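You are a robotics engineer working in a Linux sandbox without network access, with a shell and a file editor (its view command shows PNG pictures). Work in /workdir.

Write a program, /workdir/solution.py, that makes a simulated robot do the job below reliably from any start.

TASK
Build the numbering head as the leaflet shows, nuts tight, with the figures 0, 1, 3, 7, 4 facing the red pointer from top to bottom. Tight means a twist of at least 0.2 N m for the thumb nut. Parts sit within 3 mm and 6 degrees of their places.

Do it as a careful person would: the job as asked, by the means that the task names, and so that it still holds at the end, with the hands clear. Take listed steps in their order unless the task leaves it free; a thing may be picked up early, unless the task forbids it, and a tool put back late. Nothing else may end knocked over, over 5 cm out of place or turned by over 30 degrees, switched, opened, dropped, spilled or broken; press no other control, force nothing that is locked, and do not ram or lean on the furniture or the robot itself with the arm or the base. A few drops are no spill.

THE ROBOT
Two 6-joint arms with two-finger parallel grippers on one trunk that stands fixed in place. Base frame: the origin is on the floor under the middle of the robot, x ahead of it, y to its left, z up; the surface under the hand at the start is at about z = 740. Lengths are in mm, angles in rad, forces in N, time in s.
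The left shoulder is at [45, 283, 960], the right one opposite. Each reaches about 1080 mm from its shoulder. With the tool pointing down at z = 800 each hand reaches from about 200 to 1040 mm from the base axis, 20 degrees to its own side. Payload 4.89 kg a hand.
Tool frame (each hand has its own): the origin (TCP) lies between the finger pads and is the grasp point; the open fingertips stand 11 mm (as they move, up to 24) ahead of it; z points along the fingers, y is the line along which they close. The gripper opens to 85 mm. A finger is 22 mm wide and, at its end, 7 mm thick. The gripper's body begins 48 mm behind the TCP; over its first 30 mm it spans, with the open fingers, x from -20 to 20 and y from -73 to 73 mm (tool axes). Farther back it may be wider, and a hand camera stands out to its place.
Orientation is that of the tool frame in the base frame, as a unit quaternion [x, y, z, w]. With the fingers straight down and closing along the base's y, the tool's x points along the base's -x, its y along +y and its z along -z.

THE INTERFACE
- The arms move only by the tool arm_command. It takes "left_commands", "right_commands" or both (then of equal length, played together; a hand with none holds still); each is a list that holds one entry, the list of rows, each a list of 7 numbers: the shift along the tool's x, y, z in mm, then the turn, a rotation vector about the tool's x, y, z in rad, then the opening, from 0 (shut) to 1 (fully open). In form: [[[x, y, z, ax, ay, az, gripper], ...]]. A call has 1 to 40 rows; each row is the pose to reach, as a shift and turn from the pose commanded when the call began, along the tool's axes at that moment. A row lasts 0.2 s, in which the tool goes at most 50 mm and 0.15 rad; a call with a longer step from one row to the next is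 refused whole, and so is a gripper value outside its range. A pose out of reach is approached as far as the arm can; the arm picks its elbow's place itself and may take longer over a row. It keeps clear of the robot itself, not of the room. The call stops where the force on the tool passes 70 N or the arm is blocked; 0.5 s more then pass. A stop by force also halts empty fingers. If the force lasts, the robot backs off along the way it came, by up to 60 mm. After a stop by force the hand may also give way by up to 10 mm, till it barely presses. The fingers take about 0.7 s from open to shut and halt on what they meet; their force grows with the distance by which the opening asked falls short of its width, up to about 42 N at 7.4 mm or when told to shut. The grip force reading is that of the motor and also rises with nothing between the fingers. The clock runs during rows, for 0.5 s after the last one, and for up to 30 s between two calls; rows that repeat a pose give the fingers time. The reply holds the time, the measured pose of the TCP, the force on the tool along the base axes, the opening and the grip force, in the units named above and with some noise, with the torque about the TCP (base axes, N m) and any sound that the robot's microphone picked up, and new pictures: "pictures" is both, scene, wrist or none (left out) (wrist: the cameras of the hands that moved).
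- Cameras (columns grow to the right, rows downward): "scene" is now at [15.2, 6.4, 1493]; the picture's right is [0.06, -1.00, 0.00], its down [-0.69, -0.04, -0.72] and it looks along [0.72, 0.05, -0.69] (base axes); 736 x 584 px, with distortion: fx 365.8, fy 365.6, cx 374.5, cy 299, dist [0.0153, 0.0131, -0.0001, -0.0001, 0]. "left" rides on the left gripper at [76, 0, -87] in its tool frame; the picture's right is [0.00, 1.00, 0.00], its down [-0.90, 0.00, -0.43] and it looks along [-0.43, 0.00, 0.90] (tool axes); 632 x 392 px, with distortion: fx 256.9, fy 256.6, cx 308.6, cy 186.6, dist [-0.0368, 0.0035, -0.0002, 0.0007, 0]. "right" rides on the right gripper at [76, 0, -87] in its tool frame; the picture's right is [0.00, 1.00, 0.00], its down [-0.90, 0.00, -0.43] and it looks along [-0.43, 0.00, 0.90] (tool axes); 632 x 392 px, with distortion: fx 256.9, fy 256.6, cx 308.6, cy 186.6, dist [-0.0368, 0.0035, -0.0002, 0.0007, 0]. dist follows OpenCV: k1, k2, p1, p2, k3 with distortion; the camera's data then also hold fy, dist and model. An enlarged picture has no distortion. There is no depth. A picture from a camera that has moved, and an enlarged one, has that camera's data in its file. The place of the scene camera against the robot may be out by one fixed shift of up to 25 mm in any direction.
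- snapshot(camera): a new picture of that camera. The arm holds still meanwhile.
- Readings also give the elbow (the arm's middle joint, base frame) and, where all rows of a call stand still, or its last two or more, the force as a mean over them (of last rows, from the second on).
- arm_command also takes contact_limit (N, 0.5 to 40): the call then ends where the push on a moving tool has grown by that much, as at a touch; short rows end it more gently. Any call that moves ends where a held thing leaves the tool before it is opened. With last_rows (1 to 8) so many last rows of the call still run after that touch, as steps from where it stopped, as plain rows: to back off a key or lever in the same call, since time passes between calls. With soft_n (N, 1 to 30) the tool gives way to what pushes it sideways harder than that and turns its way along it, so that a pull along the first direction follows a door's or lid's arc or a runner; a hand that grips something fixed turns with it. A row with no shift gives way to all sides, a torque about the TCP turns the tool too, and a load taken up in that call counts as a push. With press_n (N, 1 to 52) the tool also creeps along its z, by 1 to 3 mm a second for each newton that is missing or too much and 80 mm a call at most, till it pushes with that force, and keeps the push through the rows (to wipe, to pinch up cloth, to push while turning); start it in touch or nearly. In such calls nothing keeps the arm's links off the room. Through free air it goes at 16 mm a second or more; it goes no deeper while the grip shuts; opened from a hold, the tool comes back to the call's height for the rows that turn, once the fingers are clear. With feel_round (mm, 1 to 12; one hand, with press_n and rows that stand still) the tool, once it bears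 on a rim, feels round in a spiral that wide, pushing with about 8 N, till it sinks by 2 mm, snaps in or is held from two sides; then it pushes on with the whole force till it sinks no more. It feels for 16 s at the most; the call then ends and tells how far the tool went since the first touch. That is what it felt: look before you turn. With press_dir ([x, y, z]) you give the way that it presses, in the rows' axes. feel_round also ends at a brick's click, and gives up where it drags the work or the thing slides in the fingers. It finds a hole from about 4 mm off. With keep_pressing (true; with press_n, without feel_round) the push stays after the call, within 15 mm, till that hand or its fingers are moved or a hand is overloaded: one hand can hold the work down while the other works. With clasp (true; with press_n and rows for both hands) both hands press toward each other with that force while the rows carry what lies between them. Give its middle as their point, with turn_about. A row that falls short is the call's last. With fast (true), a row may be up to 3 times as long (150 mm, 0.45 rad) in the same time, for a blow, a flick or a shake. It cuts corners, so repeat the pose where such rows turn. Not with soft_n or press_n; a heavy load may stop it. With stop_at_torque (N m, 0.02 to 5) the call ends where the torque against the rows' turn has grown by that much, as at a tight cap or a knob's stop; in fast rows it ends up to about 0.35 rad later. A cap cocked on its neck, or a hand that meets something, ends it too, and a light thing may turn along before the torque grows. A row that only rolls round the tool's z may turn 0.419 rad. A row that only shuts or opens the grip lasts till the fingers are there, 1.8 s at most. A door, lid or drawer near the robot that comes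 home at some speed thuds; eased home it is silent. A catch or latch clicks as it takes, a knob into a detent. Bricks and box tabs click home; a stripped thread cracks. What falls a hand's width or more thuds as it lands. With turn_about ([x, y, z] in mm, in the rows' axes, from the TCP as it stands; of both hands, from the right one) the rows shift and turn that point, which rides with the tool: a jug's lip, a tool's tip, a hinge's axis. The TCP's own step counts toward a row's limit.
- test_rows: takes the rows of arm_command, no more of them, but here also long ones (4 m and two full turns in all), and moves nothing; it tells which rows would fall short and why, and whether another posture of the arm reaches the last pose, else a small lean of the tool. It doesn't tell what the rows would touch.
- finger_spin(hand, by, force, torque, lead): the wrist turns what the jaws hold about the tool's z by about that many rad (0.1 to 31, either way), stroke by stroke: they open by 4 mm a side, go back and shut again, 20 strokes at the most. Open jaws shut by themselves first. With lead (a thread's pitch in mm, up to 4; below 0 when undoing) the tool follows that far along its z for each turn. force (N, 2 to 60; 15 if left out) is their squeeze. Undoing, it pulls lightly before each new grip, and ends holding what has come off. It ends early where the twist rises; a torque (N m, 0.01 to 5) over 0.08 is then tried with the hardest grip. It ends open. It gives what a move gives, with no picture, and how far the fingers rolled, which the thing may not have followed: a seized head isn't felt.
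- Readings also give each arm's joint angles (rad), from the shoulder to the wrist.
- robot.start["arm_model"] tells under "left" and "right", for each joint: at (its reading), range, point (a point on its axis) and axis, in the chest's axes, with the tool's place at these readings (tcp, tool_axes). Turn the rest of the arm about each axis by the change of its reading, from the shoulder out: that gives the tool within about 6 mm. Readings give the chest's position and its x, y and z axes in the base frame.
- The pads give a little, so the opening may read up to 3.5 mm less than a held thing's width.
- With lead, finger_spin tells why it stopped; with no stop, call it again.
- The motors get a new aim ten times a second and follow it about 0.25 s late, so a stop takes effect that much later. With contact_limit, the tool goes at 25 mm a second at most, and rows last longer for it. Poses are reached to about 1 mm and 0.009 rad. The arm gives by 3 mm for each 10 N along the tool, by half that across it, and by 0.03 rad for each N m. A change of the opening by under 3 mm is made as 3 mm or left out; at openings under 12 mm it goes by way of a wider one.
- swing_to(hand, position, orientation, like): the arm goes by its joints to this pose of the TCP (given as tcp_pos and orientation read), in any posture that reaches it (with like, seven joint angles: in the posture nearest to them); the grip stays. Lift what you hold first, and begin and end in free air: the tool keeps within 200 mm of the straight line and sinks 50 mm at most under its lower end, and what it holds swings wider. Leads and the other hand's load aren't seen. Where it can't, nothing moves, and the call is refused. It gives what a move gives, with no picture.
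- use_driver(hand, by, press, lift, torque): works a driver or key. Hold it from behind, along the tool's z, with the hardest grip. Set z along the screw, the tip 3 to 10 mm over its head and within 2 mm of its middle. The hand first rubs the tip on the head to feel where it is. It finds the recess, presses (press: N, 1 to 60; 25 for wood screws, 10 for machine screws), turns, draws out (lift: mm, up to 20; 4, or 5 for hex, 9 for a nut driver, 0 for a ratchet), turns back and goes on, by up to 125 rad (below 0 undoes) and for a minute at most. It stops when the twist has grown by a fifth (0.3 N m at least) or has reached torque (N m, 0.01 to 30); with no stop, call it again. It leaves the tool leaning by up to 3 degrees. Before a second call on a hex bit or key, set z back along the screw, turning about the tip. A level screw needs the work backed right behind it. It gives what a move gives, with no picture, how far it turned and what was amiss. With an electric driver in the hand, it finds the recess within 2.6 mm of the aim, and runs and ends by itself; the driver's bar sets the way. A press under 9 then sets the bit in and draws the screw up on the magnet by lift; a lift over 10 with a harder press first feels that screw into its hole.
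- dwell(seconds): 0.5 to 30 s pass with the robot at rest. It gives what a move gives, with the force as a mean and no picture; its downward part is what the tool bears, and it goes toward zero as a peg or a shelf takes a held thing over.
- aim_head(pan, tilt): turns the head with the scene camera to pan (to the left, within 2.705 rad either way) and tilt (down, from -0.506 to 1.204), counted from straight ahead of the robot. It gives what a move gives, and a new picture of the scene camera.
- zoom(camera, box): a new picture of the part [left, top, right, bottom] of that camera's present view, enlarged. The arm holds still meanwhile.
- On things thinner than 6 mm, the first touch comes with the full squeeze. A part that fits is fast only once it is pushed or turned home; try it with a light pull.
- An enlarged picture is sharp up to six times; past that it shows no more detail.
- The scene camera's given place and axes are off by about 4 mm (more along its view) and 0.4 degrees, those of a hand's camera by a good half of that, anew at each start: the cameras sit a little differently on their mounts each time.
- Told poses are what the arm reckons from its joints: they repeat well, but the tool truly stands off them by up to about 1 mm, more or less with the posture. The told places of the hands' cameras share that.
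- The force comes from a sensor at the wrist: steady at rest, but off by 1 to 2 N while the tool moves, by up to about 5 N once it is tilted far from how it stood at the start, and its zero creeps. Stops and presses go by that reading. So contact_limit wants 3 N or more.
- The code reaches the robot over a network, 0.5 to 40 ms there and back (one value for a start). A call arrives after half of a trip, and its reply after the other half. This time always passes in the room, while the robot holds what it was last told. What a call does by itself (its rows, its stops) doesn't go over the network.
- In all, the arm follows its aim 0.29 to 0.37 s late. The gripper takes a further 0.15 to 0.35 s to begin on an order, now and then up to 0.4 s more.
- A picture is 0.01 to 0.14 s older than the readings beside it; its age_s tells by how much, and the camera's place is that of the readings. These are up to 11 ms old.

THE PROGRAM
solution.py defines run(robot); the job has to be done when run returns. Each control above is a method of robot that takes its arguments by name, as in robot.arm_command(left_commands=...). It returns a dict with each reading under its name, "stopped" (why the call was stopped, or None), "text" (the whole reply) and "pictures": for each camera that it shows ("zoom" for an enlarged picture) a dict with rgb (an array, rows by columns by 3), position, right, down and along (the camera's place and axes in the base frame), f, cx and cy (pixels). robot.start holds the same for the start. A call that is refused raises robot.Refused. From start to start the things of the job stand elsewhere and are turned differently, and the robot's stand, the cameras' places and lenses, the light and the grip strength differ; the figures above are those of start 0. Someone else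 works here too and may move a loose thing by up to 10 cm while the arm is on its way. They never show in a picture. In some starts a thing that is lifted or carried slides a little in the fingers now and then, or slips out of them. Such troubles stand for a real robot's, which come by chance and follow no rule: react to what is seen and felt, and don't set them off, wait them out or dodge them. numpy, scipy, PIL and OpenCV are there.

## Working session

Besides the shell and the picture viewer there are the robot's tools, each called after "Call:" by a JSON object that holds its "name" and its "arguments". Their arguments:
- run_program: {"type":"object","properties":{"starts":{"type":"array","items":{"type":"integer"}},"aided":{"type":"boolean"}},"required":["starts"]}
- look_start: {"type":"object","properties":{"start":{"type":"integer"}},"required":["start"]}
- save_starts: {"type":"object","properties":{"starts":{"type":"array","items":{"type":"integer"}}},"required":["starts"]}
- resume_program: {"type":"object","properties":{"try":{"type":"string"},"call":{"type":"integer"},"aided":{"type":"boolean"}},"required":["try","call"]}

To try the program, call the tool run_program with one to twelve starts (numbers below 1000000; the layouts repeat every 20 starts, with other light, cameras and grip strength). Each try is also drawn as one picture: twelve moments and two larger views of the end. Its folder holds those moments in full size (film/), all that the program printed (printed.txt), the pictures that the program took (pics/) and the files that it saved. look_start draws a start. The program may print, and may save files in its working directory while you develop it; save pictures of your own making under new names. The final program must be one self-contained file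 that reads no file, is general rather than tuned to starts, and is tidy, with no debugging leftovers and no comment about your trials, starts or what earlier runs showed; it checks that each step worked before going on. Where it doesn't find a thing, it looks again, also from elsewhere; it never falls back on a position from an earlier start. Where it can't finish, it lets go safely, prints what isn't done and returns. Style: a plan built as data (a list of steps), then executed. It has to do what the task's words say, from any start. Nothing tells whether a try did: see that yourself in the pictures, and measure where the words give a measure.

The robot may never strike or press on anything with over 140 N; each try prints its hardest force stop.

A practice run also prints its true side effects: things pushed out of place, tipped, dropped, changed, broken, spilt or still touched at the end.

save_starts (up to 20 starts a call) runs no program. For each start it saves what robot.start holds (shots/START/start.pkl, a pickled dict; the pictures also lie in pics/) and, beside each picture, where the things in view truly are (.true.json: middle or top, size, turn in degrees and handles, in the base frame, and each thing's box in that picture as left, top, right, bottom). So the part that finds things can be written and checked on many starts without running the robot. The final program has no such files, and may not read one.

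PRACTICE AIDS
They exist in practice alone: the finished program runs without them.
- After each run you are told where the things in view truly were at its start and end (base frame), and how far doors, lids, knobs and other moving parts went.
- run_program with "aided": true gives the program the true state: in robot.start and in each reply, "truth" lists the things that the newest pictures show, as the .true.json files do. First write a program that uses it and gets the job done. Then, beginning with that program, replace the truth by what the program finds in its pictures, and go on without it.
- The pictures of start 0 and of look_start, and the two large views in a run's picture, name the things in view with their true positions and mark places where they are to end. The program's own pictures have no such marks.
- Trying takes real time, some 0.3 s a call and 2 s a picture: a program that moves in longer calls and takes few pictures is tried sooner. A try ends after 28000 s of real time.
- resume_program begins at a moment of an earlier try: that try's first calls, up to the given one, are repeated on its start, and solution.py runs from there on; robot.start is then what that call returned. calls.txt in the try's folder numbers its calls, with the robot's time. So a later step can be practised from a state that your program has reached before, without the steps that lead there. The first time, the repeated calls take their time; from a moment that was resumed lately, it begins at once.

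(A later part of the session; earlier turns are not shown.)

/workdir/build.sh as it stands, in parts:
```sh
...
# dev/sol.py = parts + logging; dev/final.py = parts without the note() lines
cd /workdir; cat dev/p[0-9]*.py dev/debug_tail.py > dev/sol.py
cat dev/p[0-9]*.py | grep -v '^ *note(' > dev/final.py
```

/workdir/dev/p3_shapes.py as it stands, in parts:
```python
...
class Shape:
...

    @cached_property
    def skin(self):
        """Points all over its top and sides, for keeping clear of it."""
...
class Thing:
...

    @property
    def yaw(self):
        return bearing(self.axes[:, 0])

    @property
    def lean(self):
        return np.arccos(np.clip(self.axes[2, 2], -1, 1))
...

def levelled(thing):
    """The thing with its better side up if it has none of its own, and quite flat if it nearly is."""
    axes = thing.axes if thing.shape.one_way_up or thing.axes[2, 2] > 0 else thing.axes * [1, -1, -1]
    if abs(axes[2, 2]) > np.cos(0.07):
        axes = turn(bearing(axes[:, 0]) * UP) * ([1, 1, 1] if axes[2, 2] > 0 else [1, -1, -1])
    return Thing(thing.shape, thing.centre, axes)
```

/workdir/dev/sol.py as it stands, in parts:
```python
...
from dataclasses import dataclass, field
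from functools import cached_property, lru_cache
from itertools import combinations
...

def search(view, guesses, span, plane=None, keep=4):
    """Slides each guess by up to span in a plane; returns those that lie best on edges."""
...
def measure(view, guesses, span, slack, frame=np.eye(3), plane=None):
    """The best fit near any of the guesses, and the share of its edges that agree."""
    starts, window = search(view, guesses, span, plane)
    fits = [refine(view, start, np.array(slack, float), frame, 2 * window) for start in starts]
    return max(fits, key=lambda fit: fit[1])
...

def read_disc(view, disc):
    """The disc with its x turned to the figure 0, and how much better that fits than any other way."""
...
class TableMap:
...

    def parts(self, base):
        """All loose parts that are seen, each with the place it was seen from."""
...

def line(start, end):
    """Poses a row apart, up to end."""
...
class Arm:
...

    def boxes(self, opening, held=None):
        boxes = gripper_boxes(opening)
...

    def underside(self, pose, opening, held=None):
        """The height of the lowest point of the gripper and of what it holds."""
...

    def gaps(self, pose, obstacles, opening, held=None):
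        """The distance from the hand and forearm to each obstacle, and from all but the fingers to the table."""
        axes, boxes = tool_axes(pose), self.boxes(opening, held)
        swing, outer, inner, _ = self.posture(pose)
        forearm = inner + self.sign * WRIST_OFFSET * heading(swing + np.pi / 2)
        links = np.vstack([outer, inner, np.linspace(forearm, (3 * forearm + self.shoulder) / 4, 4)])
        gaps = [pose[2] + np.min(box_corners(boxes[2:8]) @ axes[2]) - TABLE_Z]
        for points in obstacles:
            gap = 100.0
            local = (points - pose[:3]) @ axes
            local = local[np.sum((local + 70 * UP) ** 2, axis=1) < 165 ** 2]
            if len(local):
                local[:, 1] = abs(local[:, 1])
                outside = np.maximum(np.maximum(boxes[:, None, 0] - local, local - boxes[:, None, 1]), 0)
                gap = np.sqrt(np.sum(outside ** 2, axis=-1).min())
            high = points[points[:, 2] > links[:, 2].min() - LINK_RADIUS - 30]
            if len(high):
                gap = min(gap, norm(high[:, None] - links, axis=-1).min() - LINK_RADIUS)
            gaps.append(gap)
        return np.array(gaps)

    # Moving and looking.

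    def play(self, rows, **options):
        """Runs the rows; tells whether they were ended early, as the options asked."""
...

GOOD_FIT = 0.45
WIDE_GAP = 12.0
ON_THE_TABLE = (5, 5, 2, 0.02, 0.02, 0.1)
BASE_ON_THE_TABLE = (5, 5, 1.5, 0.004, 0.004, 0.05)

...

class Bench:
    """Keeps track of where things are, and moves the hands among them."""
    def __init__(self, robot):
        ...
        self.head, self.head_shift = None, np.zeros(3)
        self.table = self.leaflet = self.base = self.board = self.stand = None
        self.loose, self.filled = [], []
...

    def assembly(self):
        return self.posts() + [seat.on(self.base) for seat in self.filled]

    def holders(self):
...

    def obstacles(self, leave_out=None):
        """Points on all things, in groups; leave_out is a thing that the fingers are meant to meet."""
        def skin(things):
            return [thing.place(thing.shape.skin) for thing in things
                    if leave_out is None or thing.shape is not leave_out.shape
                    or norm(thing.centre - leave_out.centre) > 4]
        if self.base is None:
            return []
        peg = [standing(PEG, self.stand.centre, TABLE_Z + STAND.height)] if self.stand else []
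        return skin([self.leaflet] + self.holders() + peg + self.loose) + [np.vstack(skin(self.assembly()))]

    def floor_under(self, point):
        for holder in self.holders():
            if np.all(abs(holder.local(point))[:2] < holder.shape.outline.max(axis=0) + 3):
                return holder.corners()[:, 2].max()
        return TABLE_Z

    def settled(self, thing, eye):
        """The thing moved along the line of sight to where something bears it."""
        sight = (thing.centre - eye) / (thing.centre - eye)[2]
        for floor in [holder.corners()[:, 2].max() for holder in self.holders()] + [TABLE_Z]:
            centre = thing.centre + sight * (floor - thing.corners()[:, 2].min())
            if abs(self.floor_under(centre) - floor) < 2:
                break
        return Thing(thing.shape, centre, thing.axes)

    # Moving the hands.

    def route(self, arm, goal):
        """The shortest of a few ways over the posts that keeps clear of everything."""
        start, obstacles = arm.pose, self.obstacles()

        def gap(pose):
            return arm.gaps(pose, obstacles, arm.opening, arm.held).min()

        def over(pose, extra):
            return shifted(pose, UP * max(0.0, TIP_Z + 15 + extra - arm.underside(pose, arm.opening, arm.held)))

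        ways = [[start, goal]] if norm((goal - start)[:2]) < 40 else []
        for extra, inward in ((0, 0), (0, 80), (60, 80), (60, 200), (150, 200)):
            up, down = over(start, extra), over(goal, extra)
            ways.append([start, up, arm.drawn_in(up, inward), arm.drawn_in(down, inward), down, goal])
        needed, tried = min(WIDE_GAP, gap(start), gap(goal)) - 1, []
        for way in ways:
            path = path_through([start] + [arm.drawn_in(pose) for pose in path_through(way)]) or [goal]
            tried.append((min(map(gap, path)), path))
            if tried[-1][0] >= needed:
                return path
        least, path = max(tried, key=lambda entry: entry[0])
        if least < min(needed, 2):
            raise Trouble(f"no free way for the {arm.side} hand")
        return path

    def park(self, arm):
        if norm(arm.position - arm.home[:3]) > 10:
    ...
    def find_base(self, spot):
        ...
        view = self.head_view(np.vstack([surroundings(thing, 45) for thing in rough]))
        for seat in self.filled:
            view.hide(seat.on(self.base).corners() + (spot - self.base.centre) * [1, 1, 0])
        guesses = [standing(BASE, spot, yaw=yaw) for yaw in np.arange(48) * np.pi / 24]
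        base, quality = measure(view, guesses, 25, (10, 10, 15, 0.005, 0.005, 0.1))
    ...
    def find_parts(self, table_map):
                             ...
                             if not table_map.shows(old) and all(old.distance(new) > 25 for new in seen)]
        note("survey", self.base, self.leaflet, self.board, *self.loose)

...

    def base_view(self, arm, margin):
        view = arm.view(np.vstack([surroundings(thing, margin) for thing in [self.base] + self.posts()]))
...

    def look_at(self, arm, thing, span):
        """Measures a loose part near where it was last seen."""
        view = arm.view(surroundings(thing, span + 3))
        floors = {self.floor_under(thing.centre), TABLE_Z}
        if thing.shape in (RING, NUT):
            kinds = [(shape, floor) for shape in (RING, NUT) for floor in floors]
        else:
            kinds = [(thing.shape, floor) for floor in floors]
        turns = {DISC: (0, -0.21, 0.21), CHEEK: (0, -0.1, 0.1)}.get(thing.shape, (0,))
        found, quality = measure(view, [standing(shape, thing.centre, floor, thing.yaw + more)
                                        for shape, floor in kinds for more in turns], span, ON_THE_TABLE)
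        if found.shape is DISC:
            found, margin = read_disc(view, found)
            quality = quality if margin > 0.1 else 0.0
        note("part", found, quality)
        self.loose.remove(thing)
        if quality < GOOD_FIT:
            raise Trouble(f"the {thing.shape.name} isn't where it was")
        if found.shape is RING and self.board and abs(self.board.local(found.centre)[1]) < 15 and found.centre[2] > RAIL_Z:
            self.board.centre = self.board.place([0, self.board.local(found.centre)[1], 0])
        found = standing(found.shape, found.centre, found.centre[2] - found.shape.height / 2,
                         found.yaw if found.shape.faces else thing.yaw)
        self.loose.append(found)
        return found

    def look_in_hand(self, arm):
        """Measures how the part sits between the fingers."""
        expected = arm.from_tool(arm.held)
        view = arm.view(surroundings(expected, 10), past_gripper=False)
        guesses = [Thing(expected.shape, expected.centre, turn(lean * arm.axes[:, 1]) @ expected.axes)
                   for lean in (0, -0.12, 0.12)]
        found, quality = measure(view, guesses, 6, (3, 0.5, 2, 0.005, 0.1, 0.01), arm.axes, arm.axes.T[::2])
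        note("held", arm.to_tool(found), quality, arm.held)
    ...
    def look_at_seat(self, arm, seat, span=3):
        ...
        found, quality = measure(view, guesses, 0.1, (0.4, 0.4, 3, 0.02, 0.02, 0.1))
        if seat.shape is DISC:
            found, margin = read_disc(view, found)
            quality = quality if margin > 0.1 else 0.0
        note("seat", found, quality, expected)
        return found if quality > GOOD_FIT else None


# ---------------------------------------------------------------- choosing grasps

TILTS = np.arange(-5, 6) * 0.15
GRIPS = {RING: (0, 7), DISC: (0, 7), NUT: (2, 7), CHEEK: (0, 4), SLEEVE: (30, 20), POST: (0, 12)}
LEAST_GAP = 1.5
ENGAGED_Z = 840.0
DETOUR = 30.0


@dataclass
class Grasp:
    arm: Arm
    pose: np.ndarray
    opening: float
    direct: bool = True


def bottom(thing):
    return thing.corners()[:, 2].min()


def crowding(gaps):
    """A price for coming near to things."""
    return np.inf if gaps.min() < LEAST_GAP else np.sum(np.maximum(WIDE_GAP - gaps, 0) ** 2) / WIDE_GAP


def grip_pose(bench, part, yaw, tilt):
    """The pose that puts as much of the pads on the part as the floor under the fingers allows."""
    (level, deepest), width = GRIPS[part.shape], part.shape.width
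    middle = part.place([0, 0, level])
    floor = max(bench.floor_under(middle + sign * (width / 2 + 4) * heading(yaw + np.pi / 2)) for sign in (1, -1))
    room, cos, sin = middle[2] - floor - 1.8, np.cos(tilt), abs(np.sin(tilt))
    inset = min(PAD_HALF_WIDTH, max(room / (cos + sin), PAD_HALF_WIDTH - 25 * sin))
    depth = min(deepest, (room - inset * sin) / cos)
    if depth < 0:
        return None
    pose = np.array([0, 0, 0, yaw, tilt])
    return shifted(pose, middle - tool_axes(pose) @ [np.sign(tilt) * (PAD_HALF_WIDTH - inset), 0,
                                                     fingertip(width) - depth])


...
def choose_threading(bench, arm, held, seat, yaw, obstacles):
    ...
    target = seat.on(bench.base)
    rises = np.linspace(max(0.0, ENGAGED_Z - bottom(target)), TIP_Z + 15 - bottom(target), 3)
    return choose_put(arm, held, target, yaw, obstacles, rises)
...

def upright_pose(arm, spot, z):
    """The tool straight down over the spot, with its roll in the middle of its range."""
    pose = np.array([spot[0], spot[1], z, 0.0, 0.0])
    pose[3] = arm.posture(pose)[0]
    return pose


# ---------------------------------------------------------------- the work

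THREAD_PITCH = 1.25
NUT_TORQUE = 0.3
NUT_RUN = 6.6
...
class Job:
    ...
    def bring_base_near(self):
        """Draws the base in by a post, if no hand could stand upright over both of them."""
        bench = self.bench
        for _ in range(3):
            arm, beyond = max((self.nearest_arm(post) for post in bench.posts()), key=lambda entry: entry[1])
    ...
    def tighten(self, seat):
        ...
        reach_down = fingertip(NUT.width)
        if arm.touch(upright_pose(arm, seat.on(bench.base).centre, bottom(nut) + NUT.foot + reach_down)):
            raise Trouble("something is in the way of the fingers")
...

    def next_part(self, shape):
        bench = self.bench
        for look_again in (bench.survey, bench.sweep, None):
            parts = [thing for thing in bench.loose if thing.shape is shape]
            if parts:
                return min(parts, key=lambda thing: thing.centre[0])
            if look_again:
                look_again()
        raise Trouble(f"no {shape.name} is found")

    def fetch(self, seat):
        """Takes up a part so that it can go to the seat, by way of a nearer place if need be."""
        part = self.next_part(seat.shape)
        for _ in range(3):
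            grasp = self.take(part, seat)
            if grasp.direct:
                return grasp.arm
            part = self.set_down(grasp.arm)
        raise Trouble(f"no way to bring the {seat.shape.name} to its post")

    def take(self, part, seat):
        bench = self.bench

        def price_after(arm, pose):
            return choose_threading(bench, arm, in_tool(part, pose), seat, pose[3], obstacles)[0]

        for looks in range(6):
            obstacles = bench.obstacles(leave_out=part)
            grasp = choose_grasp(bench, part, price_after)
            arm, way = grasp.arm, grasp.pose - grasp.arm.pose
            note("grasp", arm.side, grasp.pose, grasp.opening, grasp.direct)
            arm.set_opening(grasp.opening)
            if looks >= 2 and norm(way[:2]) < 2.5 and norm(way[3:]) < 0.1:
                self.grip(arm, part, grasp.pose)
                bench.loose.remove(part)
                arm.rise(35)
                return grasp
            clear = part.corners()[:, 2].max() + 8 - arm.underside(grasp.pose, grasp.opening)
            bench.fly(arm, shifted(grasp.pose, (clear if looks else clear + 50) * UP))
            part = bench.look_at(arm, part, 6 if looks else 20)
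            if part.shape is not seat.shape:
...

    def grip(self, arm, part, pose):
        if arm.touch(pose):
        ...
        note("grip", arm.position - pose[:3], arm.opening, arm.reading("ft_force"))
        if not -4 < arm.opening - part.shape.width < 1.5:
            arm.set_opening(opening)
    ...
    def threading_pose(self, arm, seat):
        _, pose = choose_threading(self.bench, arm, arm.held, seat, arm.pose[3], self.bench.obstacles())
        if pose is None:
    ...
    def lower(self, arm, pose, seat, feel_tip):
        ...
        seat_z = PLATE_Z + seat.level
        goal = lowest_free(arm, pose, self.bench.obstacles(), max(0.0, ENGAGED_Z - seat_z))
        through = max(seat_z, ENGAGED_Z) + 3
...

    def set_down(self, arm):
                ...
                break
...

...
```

```bash
cd /workdir && python3 - <<'EOF'
def sub(path, old, new, count=1):
    s=open(path).read()
    assert s.count(old)>=1, (path, old[:60])
    open(path,'w').write(s.replace(old,new,count))

# ---- shapes
p='dev/p3_shapes.py'
sub(p,'''def levelled(thing):
    """The thing with its better side up if it has none of its own, and quite flat if it nearly is."""
    axes = thing.axes if thing.shape.one_way_up or thing.axes[2, 2] > 0 else thing.axes * [1, -1, -1]
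    if abs(axes[2, 2]) > np.cos(0.07):
        axes = turn(bearing(axes[:, 0]) * UP) * ([1, 1, 1] if axes[2, 2] > 0 else [1, -1, -1])
    return Thing(thing.shape, thing.centre, axes)
''','''def overturned(thing):
    return Thing(thing.shape, thing.centre, thing.axes * [1, -1, -1])


def levelled(thing):
    """The thing quite flat if it nearly is, and counted as upright if either side may be up."""
    if not thing.is_flat:
        return thing
    flat = Thing(thing.shape, thing.centre, turn(thing.yaw * UP))
    return overturned(flat) if thing.shape.one_way_up and thing.lean > 1 else flat
''')
sub(p,'''    @property
    def bottom(self):''','''    @property
    def is_flat(self):
        return np.sin(self.lean) < 0.07

    @property
    def bottom(self):''')

# ---- vision
p='dev/p4_vision.py'
sub(p,'''    starts, window = search(view, guesses, span, plane)
''','''    starts, window = search(view, guesses, span, plane, keep=4 + len(guesses) // 15)
''')
sub(p,'def search(view, guesses, span, plane=None, keep=4):','def search(view, guesses, span, plane, keep):')
s=open(p).read()
i=s.index('def read_disc(view, disc):')
s=s[:i]+'''def figure_cells(view, disc):
    """The brightness all over the ten places on the disc's top where figures stand, and which of them are seen."""
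    out, aside = np.meshgrid(17.5 + (np.arange(40) - 19.5) / 4, (np.arange(30) - 14.5) / 4, indexing="ij")
    cell = np.column_stack([out.ravel(), aside.ravel(), np.full(out.size, DISC.height / 2)])
    points = np.array([disc.place(cell @ turn(k * FIGURE_STEP * UP).T) for k in range(10)])
    return sample(view.smooth, view.project(points)).sum(axis=2), view.shows(points).all(axis=1)


def read_disc(view, disc):
    """The disc with its x turned to the figure 0, or None if its figures can't be made out."""
    cells, shown = figure_cells(view, disc)
    if shown.sum() < 4:
        return None
    ink, drawn = (unit(values - values.mean(axis=1, keepdims=True) + 1e-6) for values in (-cells, FIGURES))
    scores = np.array([np.sum(ink * np.roll(drawn, k, axis=0), axis=1)[shown].mean() for k in range(10)])
    second, best = np.argsort(scores)[-2:]
    note("read", scores[best], scores[best] - scores[second], np.median((cells.std(axis=1) / cells.mean(axis=1))[shown]))
    if scores[best] - scores[second] < 0.1:
        return None
    return Thing(DISC, disc.centre, disc.axes @ turn(best * FIGURE_STEP * UP))


def figures_on_top(view, disc):
    """The disc with its z to the side that bears the figures, as far as this view tells."""
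    facing = unit(view.eye - disc.centre) @ disc.axes[:, 2]
    seen = disc if facing > 0 else overturned(disc)
    cells, shown = figure_cells(view, seen)
    if abs(facing) < 0.3 or shown.sum() < 4:
        return disc
    if np.median((cells.std(axis=1) / cells.mean(axis=1))[shown]) < 0.04:
        return overturned(seen)
    return read_disc(view, seen) or seen


'''
open(p,'w').write(s)

# ---- survey
p='dev/p5_survey.py'
sub(p,'''    def parts(self, base):''','''    def patches(self, colour):
        """The few places where most of the colour is seen."""
        share = cv2.blur(self.layer(colour, TABLE_Z + 8).astype(np.float32), (11, 11)) * self.table
        return [GRID[at] for at in peaks(share, 0.2, 55)[:4]]

    def parts(self, base):''')

# ---- arm
p='dev/p6_arm.py'
s=open(p).read()
i=s.index('    def boxes(self, opening, held=None):'); j=s.index('    # Moving and looking.')
s=s[:i]+'''    def gaps(self, pose, obstacles, opening, held=None):
        """The distance from the hand and forearm to each obstacle, and from all but the fingers to the table."""
        axes, boxes = tool_axes(pose), gripper_boxes(opening)
        swing, outer, inner, _ = self.posture(pose)
        forearm = inner + self.sign * WRIST_OFFSET * heading(swing + np.pi / 2)
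        links = np.vstack([outer, inner, np.linspace(forearm, (3 * forearm + self.shoulder) / 4, 4)])
        gaps = [pose[2] + np.min(box_corners(boxes[2:]) @ axes[2]) - TABLE_Z]
        for points in obstacles:
            gap = 100.0
            local = (points - pose[:3]) @ axes
            local = local[np.sum((local + 70 * UP) ** 2, axis=1) < 185 ** 2]
            if len(local):
                if held is not None:
                    gap = held.shape.gap_to(held.local(local))
                local[:, 1] = abs(local[:, 1])
                outside = np.maximum(np.maximum(boxes[:, None, 0] - local, local - boxes[:, None, 1]), 0)
                gap = min(gap, np.sqrt(np.sum(outside ** 2, axis=-1).min()))
            high = points[points[:, 2] > links[:, 2].min() - LINK_RADIUS - 30]
            if len(high):
                gap = min(gap, norm(high[:, None] - links, axis=-1).min() - LINK_RADIUS)
            gaps.append(gap)
        return np.array(gaps)

'''+s[j:]
s=s.replace('''def line(start, end):''','''def underside(pose, opening, held=None):
    """The height of the lowest point of the gripper and of what it holds."""
    points = box_corners(gripper_boxes(opening)).reshape(-1, 3)
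    if held is not None:
        points = np.vstack([points, held.corners()])
    return pose[2] + np.min(points @ tool_axes(pose)[2])


def line(start, end):''')
open(p,'w').write(s)
sub('dev/p3_shapes.py','''    @cached_property
    def skin(self):''','''    def gap_to(self, points):
        """The distance from the box round it to the nearest of the points."""
        return norm(np.maximum(abs(points) - [*self.outline.max(axis=0), self.height / 2], 0), axis=1).min()

    @cached_property
    def skin(self):''')

# ---- bench
p='dev/p7_bench.py'
sub(p,'''GOOD_FIT = 0.45
WIDE_GAP = 12.0
ON_THE_TABLE = (5, 5, 2, 0.02, 0.02, 0.1)
''','''GOOD_FIT, CLEAR_FIT = 0.45, 0.62
ROUTE_GAP = 15.0
CARRY_Z = TABLE_Z + 38
ON_THE_TABLE = (5, 5, 2, 0.02, 0.02, 0.1)
ANYHOW = (5, 5, 2, 0.1, 0.1, 0.1)
''')
sub(p,'''        self.table = self.leaflet = self.base = self.board = self.stand = None''',
'''        self.map = self.table = self.leaflet = self.base = self.board = self.stand = None''')
sub(p,'''    def assembly(self):
        return self.posts() + [seat.on(self.base) for seat in self.filled]
''','''    def mounted(self):
        return [seat.on(self.base) for seat in self.filled]

    def assembly(self):
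        return self.posts() + self.mounted()
''')
s=open(p).read()
i=s.index('    def floor_under(self, point):'); j=s.index('    def park(self, arm):')
s=s[:i]+'''    def floor_under(self, point):
        return max([TABLE_Z] + [thing.top for thing in self.holders() + self.mounted() if thing.top < point[2]
                                and np.all(abs(thing.local(point))[:2] < thing.shape.outline.max(axis=0) + 3)])

    def settled(self, thing, eye):
        """The thing moved along the line of sight to where something bears it."""
        sight = (thing.centre - eye) / (thing.centre - eye)[2]
        for floor in [holder.top for holder in self.holders()] + [TABLE_Z]:
            centre = thing.centre + sight * (floor - thing.bottom)
            if abs(self.floor_under(centre) - floor) < 2:
                break
        return levelled(Thing(thing.shape, centre, thing.axes))

    # Moving the hands.

    def ways(self, arm, start, goal):
        """Corner poses of ways to the goal: straight, then low over the table for a part, then over the posts."""
        def over(pose, height):
            return shifted(pose, UP * max(0.0, height - underside(pose, arm.opening, arm.held)))

        back = (start - goal)[:3] * [1, 1, 0]
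        if norm(back) < 40:
            yield [start, goal]
        for height in (CARRY_Z, CARRY_Z + 25) if arm.held is not None else ():
            for short in (0, 60, 110):
                if short < norm(back):
                    near = over(shifted(goal, short * unit(back)), height)
                    crossing = path_through([over(start, height), over(shifted(near, -500 * UP), height)])
                    yield [start, over(start, height), *(over(pose, height) for pose in crossing), near, goal]
        for extra, inward in ((20, 0), (20, 80), (80, 80), (80, 200), (170, 200)):
            up, down = over(start, TIP_Z + extra), over(goal, TIP_Z + extra)
            yield [start, up, arm.drawn_in(up, inward), arm.drawn_in(down, inward), down, goal]

    def route(self, arm, goal):
        """The first way that keeps well clear of everything, or else the one that comes nearest to that."""
        start, obstacles, tried = arm.pose, self.obstacles(), []

        def gaps(poses):
            return np.array([arm.gaps(pose, obstacles, arm.opening, arm.held).min() for pose in poses])

        ends = gaps([start, goal])
        for way in self.ways(arm, start, goal):
            path = path_through([start] + [arm.drawn_in(pose) for pose in path_through(way)]) or [goal]
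            from_ends = norm(np.array(path)[:, None, :3] - [start[:3], goal[:3]], axis=-1)
            wanted, found = np.minimum(ROUTE_GAP, np.min(ends + 0.15 * from_ends, axis=1)), gaps(path)
            if np.all(found > wanted - 1):
                return path
            if found.min() > min(*ends, 4) - 1:
                tried.append((np.min(found - wanted), path))
        if not tried:
            raise Trouble(f"no free way for the {arm.side} hand")
        return max(tried, key=lambda entry: entry[0])[1]

'''+s[j:]
s=s.replace('''        for seat in self.filled:
            view.hide(seat.on(self.base).corners() + (spot - self.base.centre) * [1, 1, 0])''','''        for thing in self.mounted():
            view.hide(thing.corners() + (spot - self.base.centre) * [1, 1, 0])''')
s=s.replace('''        for seat in self.filled:
            view.hide(seat.on(self.base).corners())
        return view''','''        for thing in self.mounted():
            view.hide(thing.corners())
        return view''')
s=s.replace('''        note("survey", self.base''','''        self.map = table_map
        note("survey", self.base''')
s=s.replace('''    def base_view(self, arm, margin):''','''    def find_fallen(self, shape):
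        """Looks closely for a part wherever its colour is unaccounted for, and all round the posts."""
        for thing in self.loose:
            self.map.hide(surroundings(thing, 5))
        spots = [(spot, None) for spot in self.map.patches(shape.colour)]
        spots += [(self.base.place([x, y, 0]), self.base.yaw + bearing([-x, -y])) for x in (-35, 30) for y in (-30, 30)]
        for spot, yaw in spots:
            arm = min(self.arms, key=lambda arm: norm(arm.shoulder - spot))
            pose = upright_pose(arm, spot, TIP_Z + 45)
            if yaw is not None:
                pose[3] += np.clip(wrap(yaw - pose[3]), -2.7, 2.7)
            arm.set_opening(FULL_OPENING)
            self.fly(arm, pose)
            found = self.look_at(arm, standing(shape, spot), 35)
            if found and found.shape is shape:
                return

    def base_view(self, arm, margin):''')
i=s.index('    def look_at(self, arm, thing, span):'); j=s.index('    def look_in_hand(self, arm):')
s=s[:i]+'''    def look_at(self, arm, thing, span):
        """Measures a loose part near where it was last seen, whichever way it lies; None if it isn't there."""
        others = [other for other in self.loose if other is not thing]
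        view = arm.view(surroundings(thing, span + 3))
        for other in self.assembly() + [other for other in others if other.distance(thing) > 25]:
            view.hide(other.corners() + UP)
        floors = {self.floor_under(thing.centre + span * heading(angle) * out + 200 * UP)
                  for angle in np.arange(8) * np.pi / 4 for out in (0, 0.7)}
        kinds = [(shape, floor) for shape in ((RING, NUT) if thing.shape in (RING, NUT) else (thing.shape,))
                 for floor in floors]
        turns = {DISC: (0, -0.21, 0.21), CHEEK: (0, -0.1, 0.1)}.get(thing.shape, (0,))
        guesses = [thing] + [lying(shape, thing.centre, floor, turn(more * UP) @ thing.axes)
                             for shape, floor in kinds for more in turns]
        found, quality = measure(view, guesses, span, ON_THE_TABLE if thing.is_flat else ANYHOW)
        if quality < CLEAR_FIT:
            guesses = [lying(shape, thing.centre, floor, axes) for shape, floor in kinds for axes in ways_to_lie(shape)]
            fallen, its_quality = measure(view, guesses, span, ANYHOW)
            note("plain", found, quality, "any", fallen, its_quality)
            if its_quality - 0.06 > quality:
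                found, quality = fallen, its_quality - 0.06
        found = levelled(figures_on_top(view, found) if found.shape is DISC else found)
        note("part", found, quality, view)
        self.loose = others
        if quality < GOOD_FIT:
            return None
        if found.shape is RING and self.board and found.is_flat and abs(found.bottom - RAIL_Z) < 3:
            aside = self.board.local(found.centre)[1]
            self.board.centre = self.board.place([0, aside if abs(aside) < 15 else 0, 0])
        self.loose = [other for other in others if other.distance(found) > 12] + [found]
        return found

'''+s[j:]
s=s.replace('''        if seat.shape is DISC:
            found, margin = read_disc(view, found)
            quality = quality if margin > 0.1 else 0.0
        note("seat", found, quality, expected)
        return found if quality > GOOD_FIT else None''','''        note("seat", found, quality, expected)
        if quality < GOOD_FIT:
            return None
        return read_disc(view, found) if seat.shape is DISC else found''')
s=s.replace('''class Bench:''','''def upright_pose(arm, spot, z):
    """The tool straight down over the spot, with its roll in the middle of its range."""
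    pose = np.array([spot[0], spot[1], z, 0.0, 0.0])
    pose[3] = arm.posture(pose)[0]
    return pose


class Bench:''')
open(p,'w').write(s)

# ---- planner
open('dev/p8_plan.py','w').write('''# ---------------------------------------------------------------- choosing grasps

TILTS, MOST_TILT = np.arange(-5, 6) * np.pi / 20, 0.87
GRIPS = {RING: (0, 6), DISC: (0, 7), NUT: (2, 7), CHEEK: (0, 4), SLEEVE: (30, 20), POST: (0, 12)}
LEAST_GAP, WIDE_GAP = 1.5, 12.0
ENGAGED_Z = 840.0
DETOUR = 40.0


@dataclass
class Grasp:
    arm: Arm
    pose: np.ndarray
    opening: float
    direct: bool = True


def crowding(gaps):
    """A price for coming near to things."""
    return np.inf if gaps.min() < LEAST_GAP else np.sum(np.maximum(WIDE_GAP - gaps, 0) ** 2) / WIDE_GAP


def grip_yaws(part):
    """The tool's yaws at which the part can be gripped and then tilted upright.

    A disc that lies on its face is taken by its corners, so that it will stand on a side half way.
    """
    if not part.is_flat and part.shape is not CHEEK:
        return bearing(part.axes[:, 2]) + np.array([0, np.pi])
    count = part.shape.faces or 24
    return part.yaw + np.arange(count) * 2 * np.pi / count + (np.pi / 2 if part.shape is DISC and part.lean < 1 else 0)


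def grip_poses(bench, part, yaw):
    """Poses that put the pads on the part as far as the floor allows, or less; each with its price."""
    (level, deepest), width = GRIPS[part.shape], part.shape.width
    middle = part.place([0, 0, level * np.cos(part.lean) * np.sign(np.cos(part.lean))])
    floor = max(bench.floor_under(middle + sign * (width / 2 + 4) * heading(yaw + np.pi / 2)) for sign in (1, -1))
    room = middle[2] - floor - 1.8
    for tilt in TILTS:
        cos, sin = np.cos(tilt), abs(np.sin(tilt))
        inset = min(PAD_HALF_WIDTH, max(room / (cos + sin), PAD_HALF_WIDTH - 25 * sin))
        depth, aside = min(deepest, (room - inset * sin) / cos), np.sign(tilt) * (PAD_HALF_WIDTH - inset)
        pose = np.array([*middle, yaw, tilt])
        if depth >= 0:
            for price, x, z in [(0, aside, depth)] + [(12, x, min(depth, 2)) for x in (-8, aside, 8)]:
                price += 15 * abs(tilt) + 2 * max(0.0, 3 - z)
                yield price, shifted(pose, -tool_axes(pose) @ [x, 0, fingertip(width) - z])


def grasps(bench, part):
    """Ways to grip the part that are within reach, the plainest first, each with its price."""
    poses = [entry for yaw in grip_yaws(part) for entry in grip_poses(bench, part, yaw)]
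    found = []
    for arm in bench.arms:
        now = arm.pose
        for price, pose in poses:
            turned = np.hypot(wrap(pose[3] - now[3]), pose[4] - now[4])
            found.append((price + 0.5 * turned + 3 * (turned > 0.1) + norm(pose[:3] - now[:3]) / 150, arm, pose))
    for price, arm, pose in sorted(found, key=lambda entry: entry[0]):
        if arm.reaches(pose) and arm.reaches(shifted(pose, 40 * UP)):
            yield price, arm, arm.unwound(pose)


def choose_grasp(bench, part, price_after):
    """The best grasp; price_after(arm, pose) rates what has to follow it."""
    obstacles, best, least = bench.obstacles(part.centre, leave_out=part), None, np.inf
    for price, arm, pose in grasps(bench, part):
        if price >= least:
            break
        shut = arm.gaps(pose, obstacles, part.shape.width)
        options = []
        for play, dearer in ((18, 0), (10, 3)) if price + crowding(shut) < least else ():
            opening = part.shape.width + play
            gaps = [shut] + [arm.gaps(shifted(pose, rise * UP), obstacles, opening) for rise in (0, 20, 40)]
            options.append((price + dearer + crowding(np.min(gaps, axis=0)), opening))
        total, opening = min(options, default=(np.inf, 0))
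        if total < least and total + (after := price_after(arm, pose)) < least:
            least, best = total + after, Grasp(arm, pose, opening, after < DETOUR)
    if best is None:
        raise Trouble(f"no way to grip the {part.shape.name}")
    return best


def resting_tilt(held):
    """The tilt at which the held part can be put down, and the quarter turns it then is from upright."""
    tilt = np.arctan2(-held.axes[0, 2], -held.axes[2, 2])
    if not held.shape.one_way_up:
        tilt = wrap(2 * tilt) / 2
    quarters = np.ceil((abs(tilt) - MOST_TILT) / (np.pi / 2))
    return tilt - np.sign(tilt) * quarters * np.pi / 2, int(quarters)


def put_poses(arm, held, target, yaw, any_way=False):
    """Poses that bring the held part to the target, those nearest to that yaw first."""
    tilt = resting_tilt(held)[0]
    if any_way or not held.shape.faces:
        yaws = yaw + np.arange(16) * np.pi / 8
    else:
        first = target.yaw - bearing(tool_axes([0, 0, 0, 0, tilt]) @ held.axes[:, 0])
        yaws = [first] if held.shape is DISC else [first, first + np.pi]
    poses = [np.array([0, 0, 0, turned, tilt]) for turned in yaws]
    poses = [arm.unwound(shifted(pose, target.centre - tool_axes(pose) @ held.centre)) for pose in poses]
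    return sorted(poses, key=lambda pose: abs(pose[3] - yaw))


def choose_put(arm, held, poses, yaw, obstacles, stations):
    """The price of the best of the poses, and that pose; the hand has to be free at its stations(pose)."""
    best, least = None, np.inf
    for pose in poses:
        price, on_the_way = 0.5 * abs(pose[3] - yaw), stations(pose)
        if price < least and all(map(arm.reaches, on_the_way)):
            gaps = [arm.gaps(station, obstacles, held.shape.width + 12) for station in on_the_way]
            price += crowding(np.min(gaps + [arm.gaps(on_the_way[0], obstacles, held.shape.width)], axis=0))
            if price < least:
                best, least = pose, price
    return least, best


def choose_threading(bench, arm, held, seat, yaw, obstacles):
    """The price and pose of the best way to bring the held part down the post to its seat."""
    if resting_tilt(held)[1]:
        return np.inf, None
    target = seat.on(bench.base)
    rises = np.linspace(max(0.0, ENGAGED_Z - target.bottom), TIP_Z + 15 - target.bottom, 3)
    price, pose = choose_put(arm, held, put_poses(arm, held, target, yaw), yaw, obstacles,
                             lambda pose: [shifted(pose, rise * UP) for rise in rises])
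    if pose is not None and seat.shape is DISC:
        price += 0.4 * (lowest_free(arm, pose, DISC.width, obstacles, rises[0], step=8)[2] - pose[2])
    return price, pose


def lowest_free(arm, pose, width, obstacles, rise, step=2):
    """The pose raised, by rise at most, so that the hand is free there and all the way up."""
    while rise > 0:
        lower = shifted(pose, max(0.0, rise - step) * UP)
        if not arm.reaches(lower) or min(arm.gaps(lower, obstacles, w).min() for w in (width, width + 12)) < 2.7:
            break
        rise = max(0.0, rise - step)
    return shifted(pose, rise * UP)


def free_spots(bench):
    """Empty places on the table, the roomiest and easiest to reach for both hands first."""
    free = bench.table.astype(np.uint8)
    cells = np.round((np.vstack(bench.obstacles()) - GRID[0, 0])[:, :2] / CELL).astype(int)
    free[tuple(np.clip(cells, 0, np.array(free.shape) - 1).T)] = 0
    room = (cv2.distanceTransform(free, cv2.DIST_L2, 5) * CELL)[::12, ::12]
    spots = GRID[::12, ::12]
    beyond = sum(np.maximum(norm((spots - arm.shoulder)[..., :2], axis=-1) - 860, 0) for arm in bench.arms)
    price = 0.3 * beyond - np.minimum(room, 100) + 0.02 * norm(spots - bench.base.centre * [1, 1, 0], axis=-1)
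    return spots[room > 55][np.argsort(price[room > 55])]


def choose_rest(bench, arm):
    """A pose that puts the held part on a free place of the table, from where it can be taken on."""
    held, (tilt, quarters) = arm.held, resting_tilt(arm.held)
    level = np.array([*-tool_axes([0, 0, 0, 0, tilt]) @ held.centre, 0, tilt])
    height = TABLE_Z - min(underside(level, arm.opening, held), underside(level, arm.opening) - 2)
    choices = []
    for spot in free_spots(bench)[:100]:
        target = Thing(held.shape, spot + height * UP)

        def stations(pose):
            mirrored = [*(pose[:3] + 2 * (target.centre - pose[:3]) * [1, 1, 0] + 5 * UP), pose[3], -pose[4]]
            return [pose, shifted(pose, 40 * UP)] + [np.array(mirrored)] * bool(quarters)

        poses = put_poses(arm, held, target, arm.pose[3], any_way=True)
        price, pose = choose_put(arm, held, poses, arm.pose[3], bench.obstacles(spot), stations)
        if pose is not None:
            choices.append((price + 0.5 * len(choices), pose))
        if len(choices) == 6:
            break
    if not choices:
        raise Trouble(f"no free place for the {held.shape.name}")
    return min(choices, key=lambda entry: entry[0])[1]


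''')
sub('dev/p7_bench.py','''    def obstacles(self, leave_out=None):
        """Points on all things, in groups; leave_out is a thing that the fingers are meant to meet."""
        def skin(things):
            return [thing.place(thing.shape.skin) for thing in things
                    if leave_out is None or thing.shape is not leave_out.shape
                    or norm(thing.centre - leave_out.centre) > 4]
        if self.base is None:
            return []
        peg = [standing(PEG, self.stand.centre, TABLE_Z + STAND.height)] if self.stand else []
        return skin([self.leaflet] + self.holders() + peg + self.loose) + [np.vstack(skin(self.assembly()))]
''','''    def obstacles(self, near=None, leave_out=None):
        """Points on all things, or those near a place, in groups; leave_out is what the fingers are to meet."""
        def skin(things):
            return [thing.place(thing.shape.skin) for thing in things
                    if leave_out is None or thing.shape is not leave_out.shape
                    or norm(thing.centre - leave_out.centre) > 4]

        if self.base is None:
            return []
        peg = [standing(PEG, self.stand.centre, TABLE_Z + STAND.height)] if self.stand else []
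        groups = skin([self.leaflet] + self.holders() + peg + self.loose) + [np.vstack(skin(self.assembly()))]
        if near is not None:
            groups = [points[norm((points - near)[:, :2], axis=1) < 110 + 2 * (points[:, 2] - TABLE_Z)]
                      for points in groups]
        return [points for points in groups if len(points)]
''')

# ---- job
p='dev/p9_job.py'
s=open(p).read()
s=s.replace('bottom(nut)','nut.bottom').replace('bottom(target)','target.bottom').replace('arm.underside(','underside(')
i=s.index('    def next_part(self, shape):'); j=s.index('    def grip(self, arm, part, pose):')
s=s[:i]+'''    def next_part(self, shape):
        """The part to take next; while one of its kind is missing, that one is searched for first."""
        bench = self.bench
        wanted = COUNTS[shape] - sum(seat.shape is shape for seat in bench.filled)
        find_fallen = partial(bench.find_fallen, shape)
        for look_again in (bench.survey, find_fallen, bench.sweep, find_fallen):
            if sum(thing.shape is shape for thing in bench.loose) < wanted:
                look_again()
        parts = [thing for thing in bench.loose if thing.shape is shape]
        if not parts:
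            raise Trouble(f"no {shape.name} is found")
        return min(parts, key=lambda thing: (thing.distance(bench.base) > 90, thing.centre[0]))

    def fetch(self, seat):
        """Takes up a part so that it can go to the seat, putting it down and taking it anew if need be."""
        part = self.next_part(seat.shape)
        for _ in range(5):
            grasp = self.take(part, seat)
            if grasp.direct:
                return grasp.arm
            part = self.set_down(grasp.arm)
        raise Trouble(f"no way to bring the {seat.shape.name} to its post")

    def take(self, part, seat):
        bench = self.bench

        def price_after(arm, pose):
            held = in_tool(part, pose)
            quarters = resting_tilt(held)[1]
            if quarters or (part.shape is DISC and part.lean > 1):
                return DETOUR * (1 + 2 * quarters)
            return min(DETOUR, choose_threading(bench, arm, held, seat, pose[3], round_base)[0])

        for looks in range(7):
            round_base = bench.obstacles(bench.base.centre, leave_out=part)
            grasp = choose_grasp(bench, part, price_after)
            arm, way = grasp.arm, grasp.pose - grasp.arm.pose
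            note("grasp", arm.side, grasp.pose, grasp.opening, grasp.direct)
            arm.set_opening(grasp.opening)
            if looks >= 2 and norm(way[:2]) < 2.5 and norm(way[3:]) < 0.1:
                self.grip(arm, part, grasp.pose)
                bench.loose.remove(part)
                arm.rise(27)
                return grasp
            clear = part.top + 8 - underside(grasp.pose, grasp.opening)
            bench.fly(arm, shifted(grasp.pose, (clear if looks else clear + 50) * UP))
            part = bench.look_at(arm, part, 6 if looks else 20)
            if part is None or part.shape is not seat.shape:
                raise Trouble(f"the {seat.shape.name} isn't where it was")
        raise Trouble(f"the {part.shape.name} doesn't keep still")

'''+s[j:]
s=s.replace('if not -4 < arm.opening - part.shape.width < 1.5:','if not -4 < arm.opening - part.shape.width < 2.5:')
s=s.replace('''        _, pose = choose_threading(self.bench, arm, arm.held, seat, arm.pose[3], self.bench.obstacles())''',
'''        bench = self.bench
        _, pose = choose_threading(bench, arm, arm.held, seat, arm.pose[3], bench.obstacles(bench.base.centre))''')
s=s.replace('''        goal = lowest_free(arm, pose, self.bench.obstacles(), max(0.0, ENGAGED_Z - seat_z))''',
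'''        goal = lowest_free(arm, pose, seat.shape.width, self.bench.obstacles(pose[:3]), max(0.0, ENGAGED_Z - seat_z))''')
i=s.index('    def set_down(self, arm):'); j=s.index('    # Checking and correcting.')
s=s[:i]+'''    def set_down(self, arm):
        """Puts the held part on a free place of the table; returns it."""
        bench, held = self.bench, arm.held
        pose = choose_rest(bench, arm)
        note("rest", pose)
        bench.fly(arm, shifted(pose, 20 * UP))
        arm.touch(shifted(pose, -0.5 * UP))
        put = arm.from_tool(held)
        bench.loose.append(levelled(lying(held.shape, put.centre, TABLE_Z, put.axes)))
        arm.held = None
        arm.set_opening(held.shape.width + 12)
        arm.rise(bench.loose[-1].top + 15 - underside(arm.pose, arm.opening))
        return bench.loose[-1]

'''+s[j:]
s=s.replace('''            return choose_put(arm, in_tool(part, pose), target, pose[3], bench.obstacles(), (max(rise, 0),))[0]
''','''            held = in_tool(part, pose)
            return choose_put(arm, held, put_poses(arm, held, target, pose[3]), pose[3], bench.obstacles(target.centre),
                              lambda put: [shifted(put, max(rise, 0) * UP)])[0]
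''')
s=s.replace('''THREAD_PITCH = 1.25
''','''COUNTS = {RING: 5, DISC: 5, SLEEVE: 1, CHEEK: 1, NUT: 2}
THREAD_PITCH = 1.25
''')
open(p,'w').write(s)
sub('dev/p1_head.py','from functools import cached_property, lru_cache','from functools import cached_property, lru_cache, partial')

p='dev/debug_tail.py'
sub(p,'''def note(*a):
''','''def note(*a):
    if isinstance(a[-1], View):
        _D['last'] = (a[-1], a[1], a[2]); a = a[:-1]
        if a[2] < 0.65 or not a[1].is_flat or a[1].lean > 1:
            import pickle
            v = _D['last'][0]
            pickle.dump(dict(rgb=v.rgb, eye=v.eye, axes=v.axes, f=v.f, middle=v.middle, cover=v.cover.astype(np.float16), name=a[1].shape.name, centre=a[1].centre, taxes=a[1].axes), open('view_%03d.pkl' % _D['calls'], 'wb'))
''')
EOF
./build.sh && python3 -c "
import sys; sys.path.insert(0,'dev')
import sol
for s in (sol.RING,sol.NUT,sol.DISC,sol.SLEEVE,sol.CHEEK): print(s.name,len(sol.ways_to_lie(s)))"; python3 -m pyflakes dev/final.py 2>&1 | head; grep -n "WIDE_GAP" dev/p9*
```

```text
spacer ring 56
thumb nut 94
figure disc 153
distance sleeve 289
top cheek 328
python3.13: No module named pyflakes
121:        return max(shifts, key=lambda shift: min(gap(shift), WIDE_GAP))
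```

```bash
cd /workdir && python3 - <<'EOF'
def sub(path, old, new, count=1):
    s=open(path).read()
    assert s.count(old)>=1, (path, old[:60])
    open(path,'w').write(s.replace(old,new,count))
sub('dev/p8_plan.py','level * np.cos(part.lean) * np.sign(np.cos(part.lean))','level * abs(part.axes[2, 2])')
p='dev/p7_bench.py'
sub(p,'''        others = [other for other in self.loose if other is not thing]
        view = arm.view(surroundings(thing, span + 3))
        for other in self.assembly() + [other for other in others if other.distance(thing) > 25]:
            view.hide(other.corners() + UP)
        floors = {self.floor_under(thing.centre + span * heading(angle) * out + 200 * UP)
                  for angle in np.arange(8) * np.pi / 4 for out in (0, 0.7)}
''','''        others = [other for other in self.loose if other is not thing]
        floors = {self.floor_under(thing.centre + out * span * heading(angle) + 200 * UP)
                  for angle in np.arange(8) * np.pi / 4 for out in (0, 0.7)}
''')
sub(p,'''        found, quality = measure(view, guesses, span, ON_THE_TABLE if thing.is_flat else ANYHOW)
''','''        view = arm.view(np.vstack([surroundings(guess, span + 3) for guess in guesses]))
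        for other in self.assembly() + [other for other in others if other.distance(thing) > 25]:
            view.hide(other.corners() + UP)
        found, quality = measure(view, guesses, span, ON_THE_TABLE if thing.is_flat else ANYHOW)
''')
open('dev/resume_tail.py','w').write('''

# ---- resuming in the middle: the first SKIP steps of the plan count as done
def run(robot):
    import pickle
    first = pickle.load(open('/workdir/shots/%d/start.pkl' % START, 'rb'))
    class R:
        start = first
        Refused = robot.Refused
        def __getattr__(self, n): return getattr(robot, n)
    job, plan = Job(R()), make_plan()
    b = job.bench
    b.controls.call('dwell', seconds=0.5)
    for arm in b.arms:
        arm.asked_opening = max(40., arm.opening); arm.play(np.zeros((2, 6)))
        if arm.position[2] < 950: arm.rise(950 - arm.position[2])
    b.find_fixtures()
    for step in plan[:SKIP]:
        if step.seat: b.filled = [o for o in b.filled if (o.shape, o.posts) != (NUT, step.seat.posts) or step.seat.shape is not NUT] + [step.seat]
    job.look_round()
    for step in plan[SKIP:STOP]:
        note("STEP", step.words)
        if not carry_out(job, step): print('FAILED', step.words); break
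    job.clear_hands()
''')
EOF
./build.sh; ls shots; (cat dev/sol.py; echo "START=0; SKIP=16; STOP=17; ATTEMPTS=3"; cat dev/resume_tail.py) > solution.py
```

```text
0
1
10
1003
11
12
13
14
15
16
17
18
19
2
20
23
3
4
43
5
6
7
8
9
```

Call:
{"name": "resume_program", "arguments": {"try": "011_start0", "call": 308}}

```text
start 0: the program ran to its end; ended at 829 s after 98 calls; force stops 0; side effects: none; picture: runs/012_start0/film.png
truly, at the start (base frame, mm): numbering head base middle [748.0, -120.0, 805.0], turned -82.0 degrees; spacer ring middle [819.0, -249.0, 758.0], turned -87.0 degrees; figure disc middle [658.0, 210.0, 746.0], turned 67.0 degrees; spacer ring middle [879.0, -246.0, 758.0], turned -87.0 degrees; figure disc middle [772.0, 165.0, 746.0], turned 72.0 degrees; spacer ring middle [939.0, -243.0, 758.0], turned -87.0 degrees; figure disc middle [659.0, 300.0, 746.0], turned -170.0 degrees; spacer ring middle [999.0, -239.0, 758.0], turned -87.0 degrees; figure disc middle [718.0, 32.0, 746.0], turned -57.0 degrees; spacer ring middle [1059.0, -236.0, 758.0], turned -87.0 degrees; figure disc middle [699.0, 493.0, 746.0], turned -139.0 degrees; distance sleeve middle [863.0, -26.0, 795.0], turned -98.0 degrees; top cheek middle [638.0, 104.0, 744.0], turned 155.0 degrees; thumb nut middle [654.0, -322.0, 747.0], turned -171.0 degrees; thumb nut middle [703.0, -353.0, 747.0], turned -111.0 degrees; spacer board middle [939.0, -243.0, 748.0], turned -87.0 degrees
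truly, at the end (base frame, mm): numbering head base middle [748.0, -120.0, 805.0], turned -82.0 degrees; spacer ring middle [734.0, -122.0, 760.0], turned -89.0 degrees; figure disc middle [735.0, -121.0, 769.0], turned 133.0 degrees; spacer ring middle [734.0, -122.0, 778.0], turned -98.0 degrees; figure disc middle [734.0, -122.0, 841.0], turned -81.0 degrees; figure disc middle [735.0, -122.0, 787.0], turned 29.0 degrees; figure disc middle [734.0, -122.0, 823.0], turned -117.0 degrees; figure disc middle [734.0, -122.0, 805.0], turned 171.0 degrees; distance sleeve middle [787.0, -114.0, 803.0], turned -92.0 degrees; top cheek middle [762.0, -118.0, 852.0], turned 98.0 degrees; thumb nut middle [788.0, -114.0, 863.0], turned 172.0 degrees; thumb nut middle [734.0, -122.0, 863.0], turned -59.0 degrees
put on the front nut: the thumb nut isn't on its post
put on the front nut: no way to grip the thumb nut
put on the front nut: no way to grip the thumb nut
FAILED put on the front nut
```

```bash
cd /workdir; cut -c1-230 runs/012_start0/log.txt | tail -n +10
```

```text
34 t723 survey base[ 748.57 -119.4   748.36] y-172.4 a[ 0.  -0.4] leaflet[1008.57   89.33  872.16] y-5.7 a[-50.6   5.1] None nut[ 598.04 -310.2   747.  ] y0.3 a[0. 0.]
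34 t723 STEP put on the front nut
34 t723 grasp right [ 598.04 -310.2   765.53    0.01    0.  ] 44 True
37 t733 plain nut[ 605.41 -314.26  740.97] y0.8 a[0.1 0. ] 0.61 any nut[ 605.34 -314.28  745.24] y-179.9 a[-1.5  0.1] 0.61
37 t733 part nut[ 605.41 -314.26  740.97] y0.8 a[0. 0.] 0.61
37 t733 grasp right [ 605.41 -314.26  765.33    0.01    0.  ] 44 True
39 t738 plain nut[ 605.33 -313.55  740.39] y0.4 a[-0.2  0.1] 0.55 any nut[ 604.12 -313.52  746.9 ] y179.6 a[-1.2  0.1] 0.54
39 t738 part nut[ 605.33 -313.55  740.39] y0.4 a[0. 0.] 0.55
39 t738 grasp right [ 605.33 -313.55  765.33    0.01    0.  ] 44 True
41 t744 grip [-0.43  0.55  0.17] 25.50 [0.4, 0.8, 1.4]
44 t750 base base[ 749.54 -120.2   748.3 ] y-172.2 a[-0.1  0.1] 0.77
45 t750 held nut[-0.49 -0.   24.9 ] y-179.9 a[-0.   0.4] 0.48 nut[-0.33  0.   25.11] y-179.9 a[-0.2  0.3]
47 t753 over [ 0.42 -0.23 12.8 ]
48 t754 lowered 859.20 [ 0.12  0.07 -3.4 ] [-0.5, 0.4, 1.3]
51 t757 base base[ 749.41 -120.56  748.61] y-172.2 a[-0.2  0.1] 0.83
52 t757 seat nut[ 734.64 -121.85  872.05] y-171.4 a[-0.1 -0. ] 0.15 nut[ 735.05 -122.17  869.6 ] y-172.2 a[0. 0.]
53 t757 seat nut[ 735.44 -122.22  869.07] y-172.3 a[ 0.3 -0. ] 0.16 nut[ 735.05 -122.17  869.6 ] y-172.2 a[0. 0.]
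56 t762 base base[ 749.13 -118.8   747.97] y-172.1 a[-0.2 -0.2] 0.79
57 t762 seat nut[ 734.77 -121.42  870.04] y-171.4 a[ 0.2 -0.2] 0.15 nut[ 734.89 -121.12  869.6 ] y-172.1 a[0. 0.]
58 t762 seat nut[ 734.74 -121.39  870.02] y-170.8 a[ 0.1 -0. ] 0.15 nut[ 734.89 -121.12  869.6 ] y-172.1 a[0. 0.]
60 t766 base base[ 749.26 -120.91  748.2 ] y-172.2 a[-0.2  0.2] 0.76
61 t766 seat nut[ 734.89 -122.07  871.18] y-172.4 a[ 0.1 -0.8] 0.11 nut[ 735.03 -122.39  869.6 ] y-172.2 a[0. 0.]
62 t766 seat nut[ 735.28 -122.93  869.35] y-172.4 a[ 0.3 -0.7] 0.11 nut[ 735.03 -122.39  869.6 ] y-172.2 a[0. 0.]
62 t766 TROUBLE the thumb nut isn't on its post
67 t771 survey base[ 748.6  -119.4   748.34] y-172.4 a[ 0.  -0.4] leaflet[1008.57   89.33  872.16] y-5.7 a[-50.6   5.1] None
69 t781 base base[ 748.79 -118.55  747.88] y-172.0 a[-0.1 -0.3] 0.78
70 t781 seat nut[ 734.19 -120.57  869.55] y-171.6 a[-0.2  0.7] 0.17 nut[ 734.7  -121.06  869.6 ] y-172.0 a[0. 0.]
71 t781 seat nut[ 734.61 -121.25  869.61] y-172.0 a[ 0.5 -0.2] 0.14 nut[ 734.7  -121.06  869.6 ] y-172.0 a[0. 0.]
73 t785 base base[ 749.44 -121.11  747.4 ] y-171.9 a[-0.2  0.2] 0.77
74 t785 seat nut[ 735.42 -123.01  869.03] y-172.7 a[-0.1 -0.7] 0.11 nut[ 735.19 -122.67  869.6 ] y-171.9 a[0. 0.]
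75 t785 seat nut[ 735.43 -123.01  869.01] y-172.4 a[-0.1 -0.8] 0.11 nut[ 735.19 -122.67  869.6 ] y-171.9 a[0. 0.]
80 t790 survey base[ 748.31 -119.34  748.61] y-172.4 a[ 0.  -0.4] leaflet[1008.57   89.33  872.16] y-5.7 a[-50.6   5.1] None
83 t802 part nut[ 789.63 -111.04  867.25] y0.3 a[0. 0.] 0.65
83 t802 TROUBLE no way to grip the thumb nut
88 t808 survey base[ 748.42 -119.36  748.5 ] y-172.4 a[ 0.1 -0.4] leaflet[1008.57   89.33  872.16] y-5.7 a[-50.6   5.1] None nut[ 789.63 -111.04  867.25] y0.3 a[0. 0.]
91 t819 base base[ 748.91 -118.97  747.97] y-172.1 a[-0.1 -0.2] 0.78
92 t819 seat nut[ 734.58 -121.51  869.93] y-172.2 a[-0.2  0.3] 0.15 nut[ 734.76 -121.28  869.6 ] y-172.1 a[0. 0.]
93 t819 seat nut[ 734.51 -121.62  870.05] y-170.3 a[-0.5 -0. ] 0.15 nut[ 734.76 -121.28  869.6 ] y-172.1 a[0. 0.]
95 t823 base base[ 749.61 -121.3   747.49] y-172.0 a[-0.2  0.2] 0.77
96 t823 seat nut[ 735.12 -123.14  871.76] y-171.8 a[-0.5  0.3] 0.12 nut[ 735.24 -122.89  869.6 ] y-172.0 a[0. 0.]
97 t823 seat nut[ 735.15 -123.2   871.71] y-171.6 a[-0.6  0.5] 0.12 nut[ 735.24 -122.89  869.6 ] y-172.0 a[0. 0.]
97 t823 TROUBLE no way to grip the thumb nut
```

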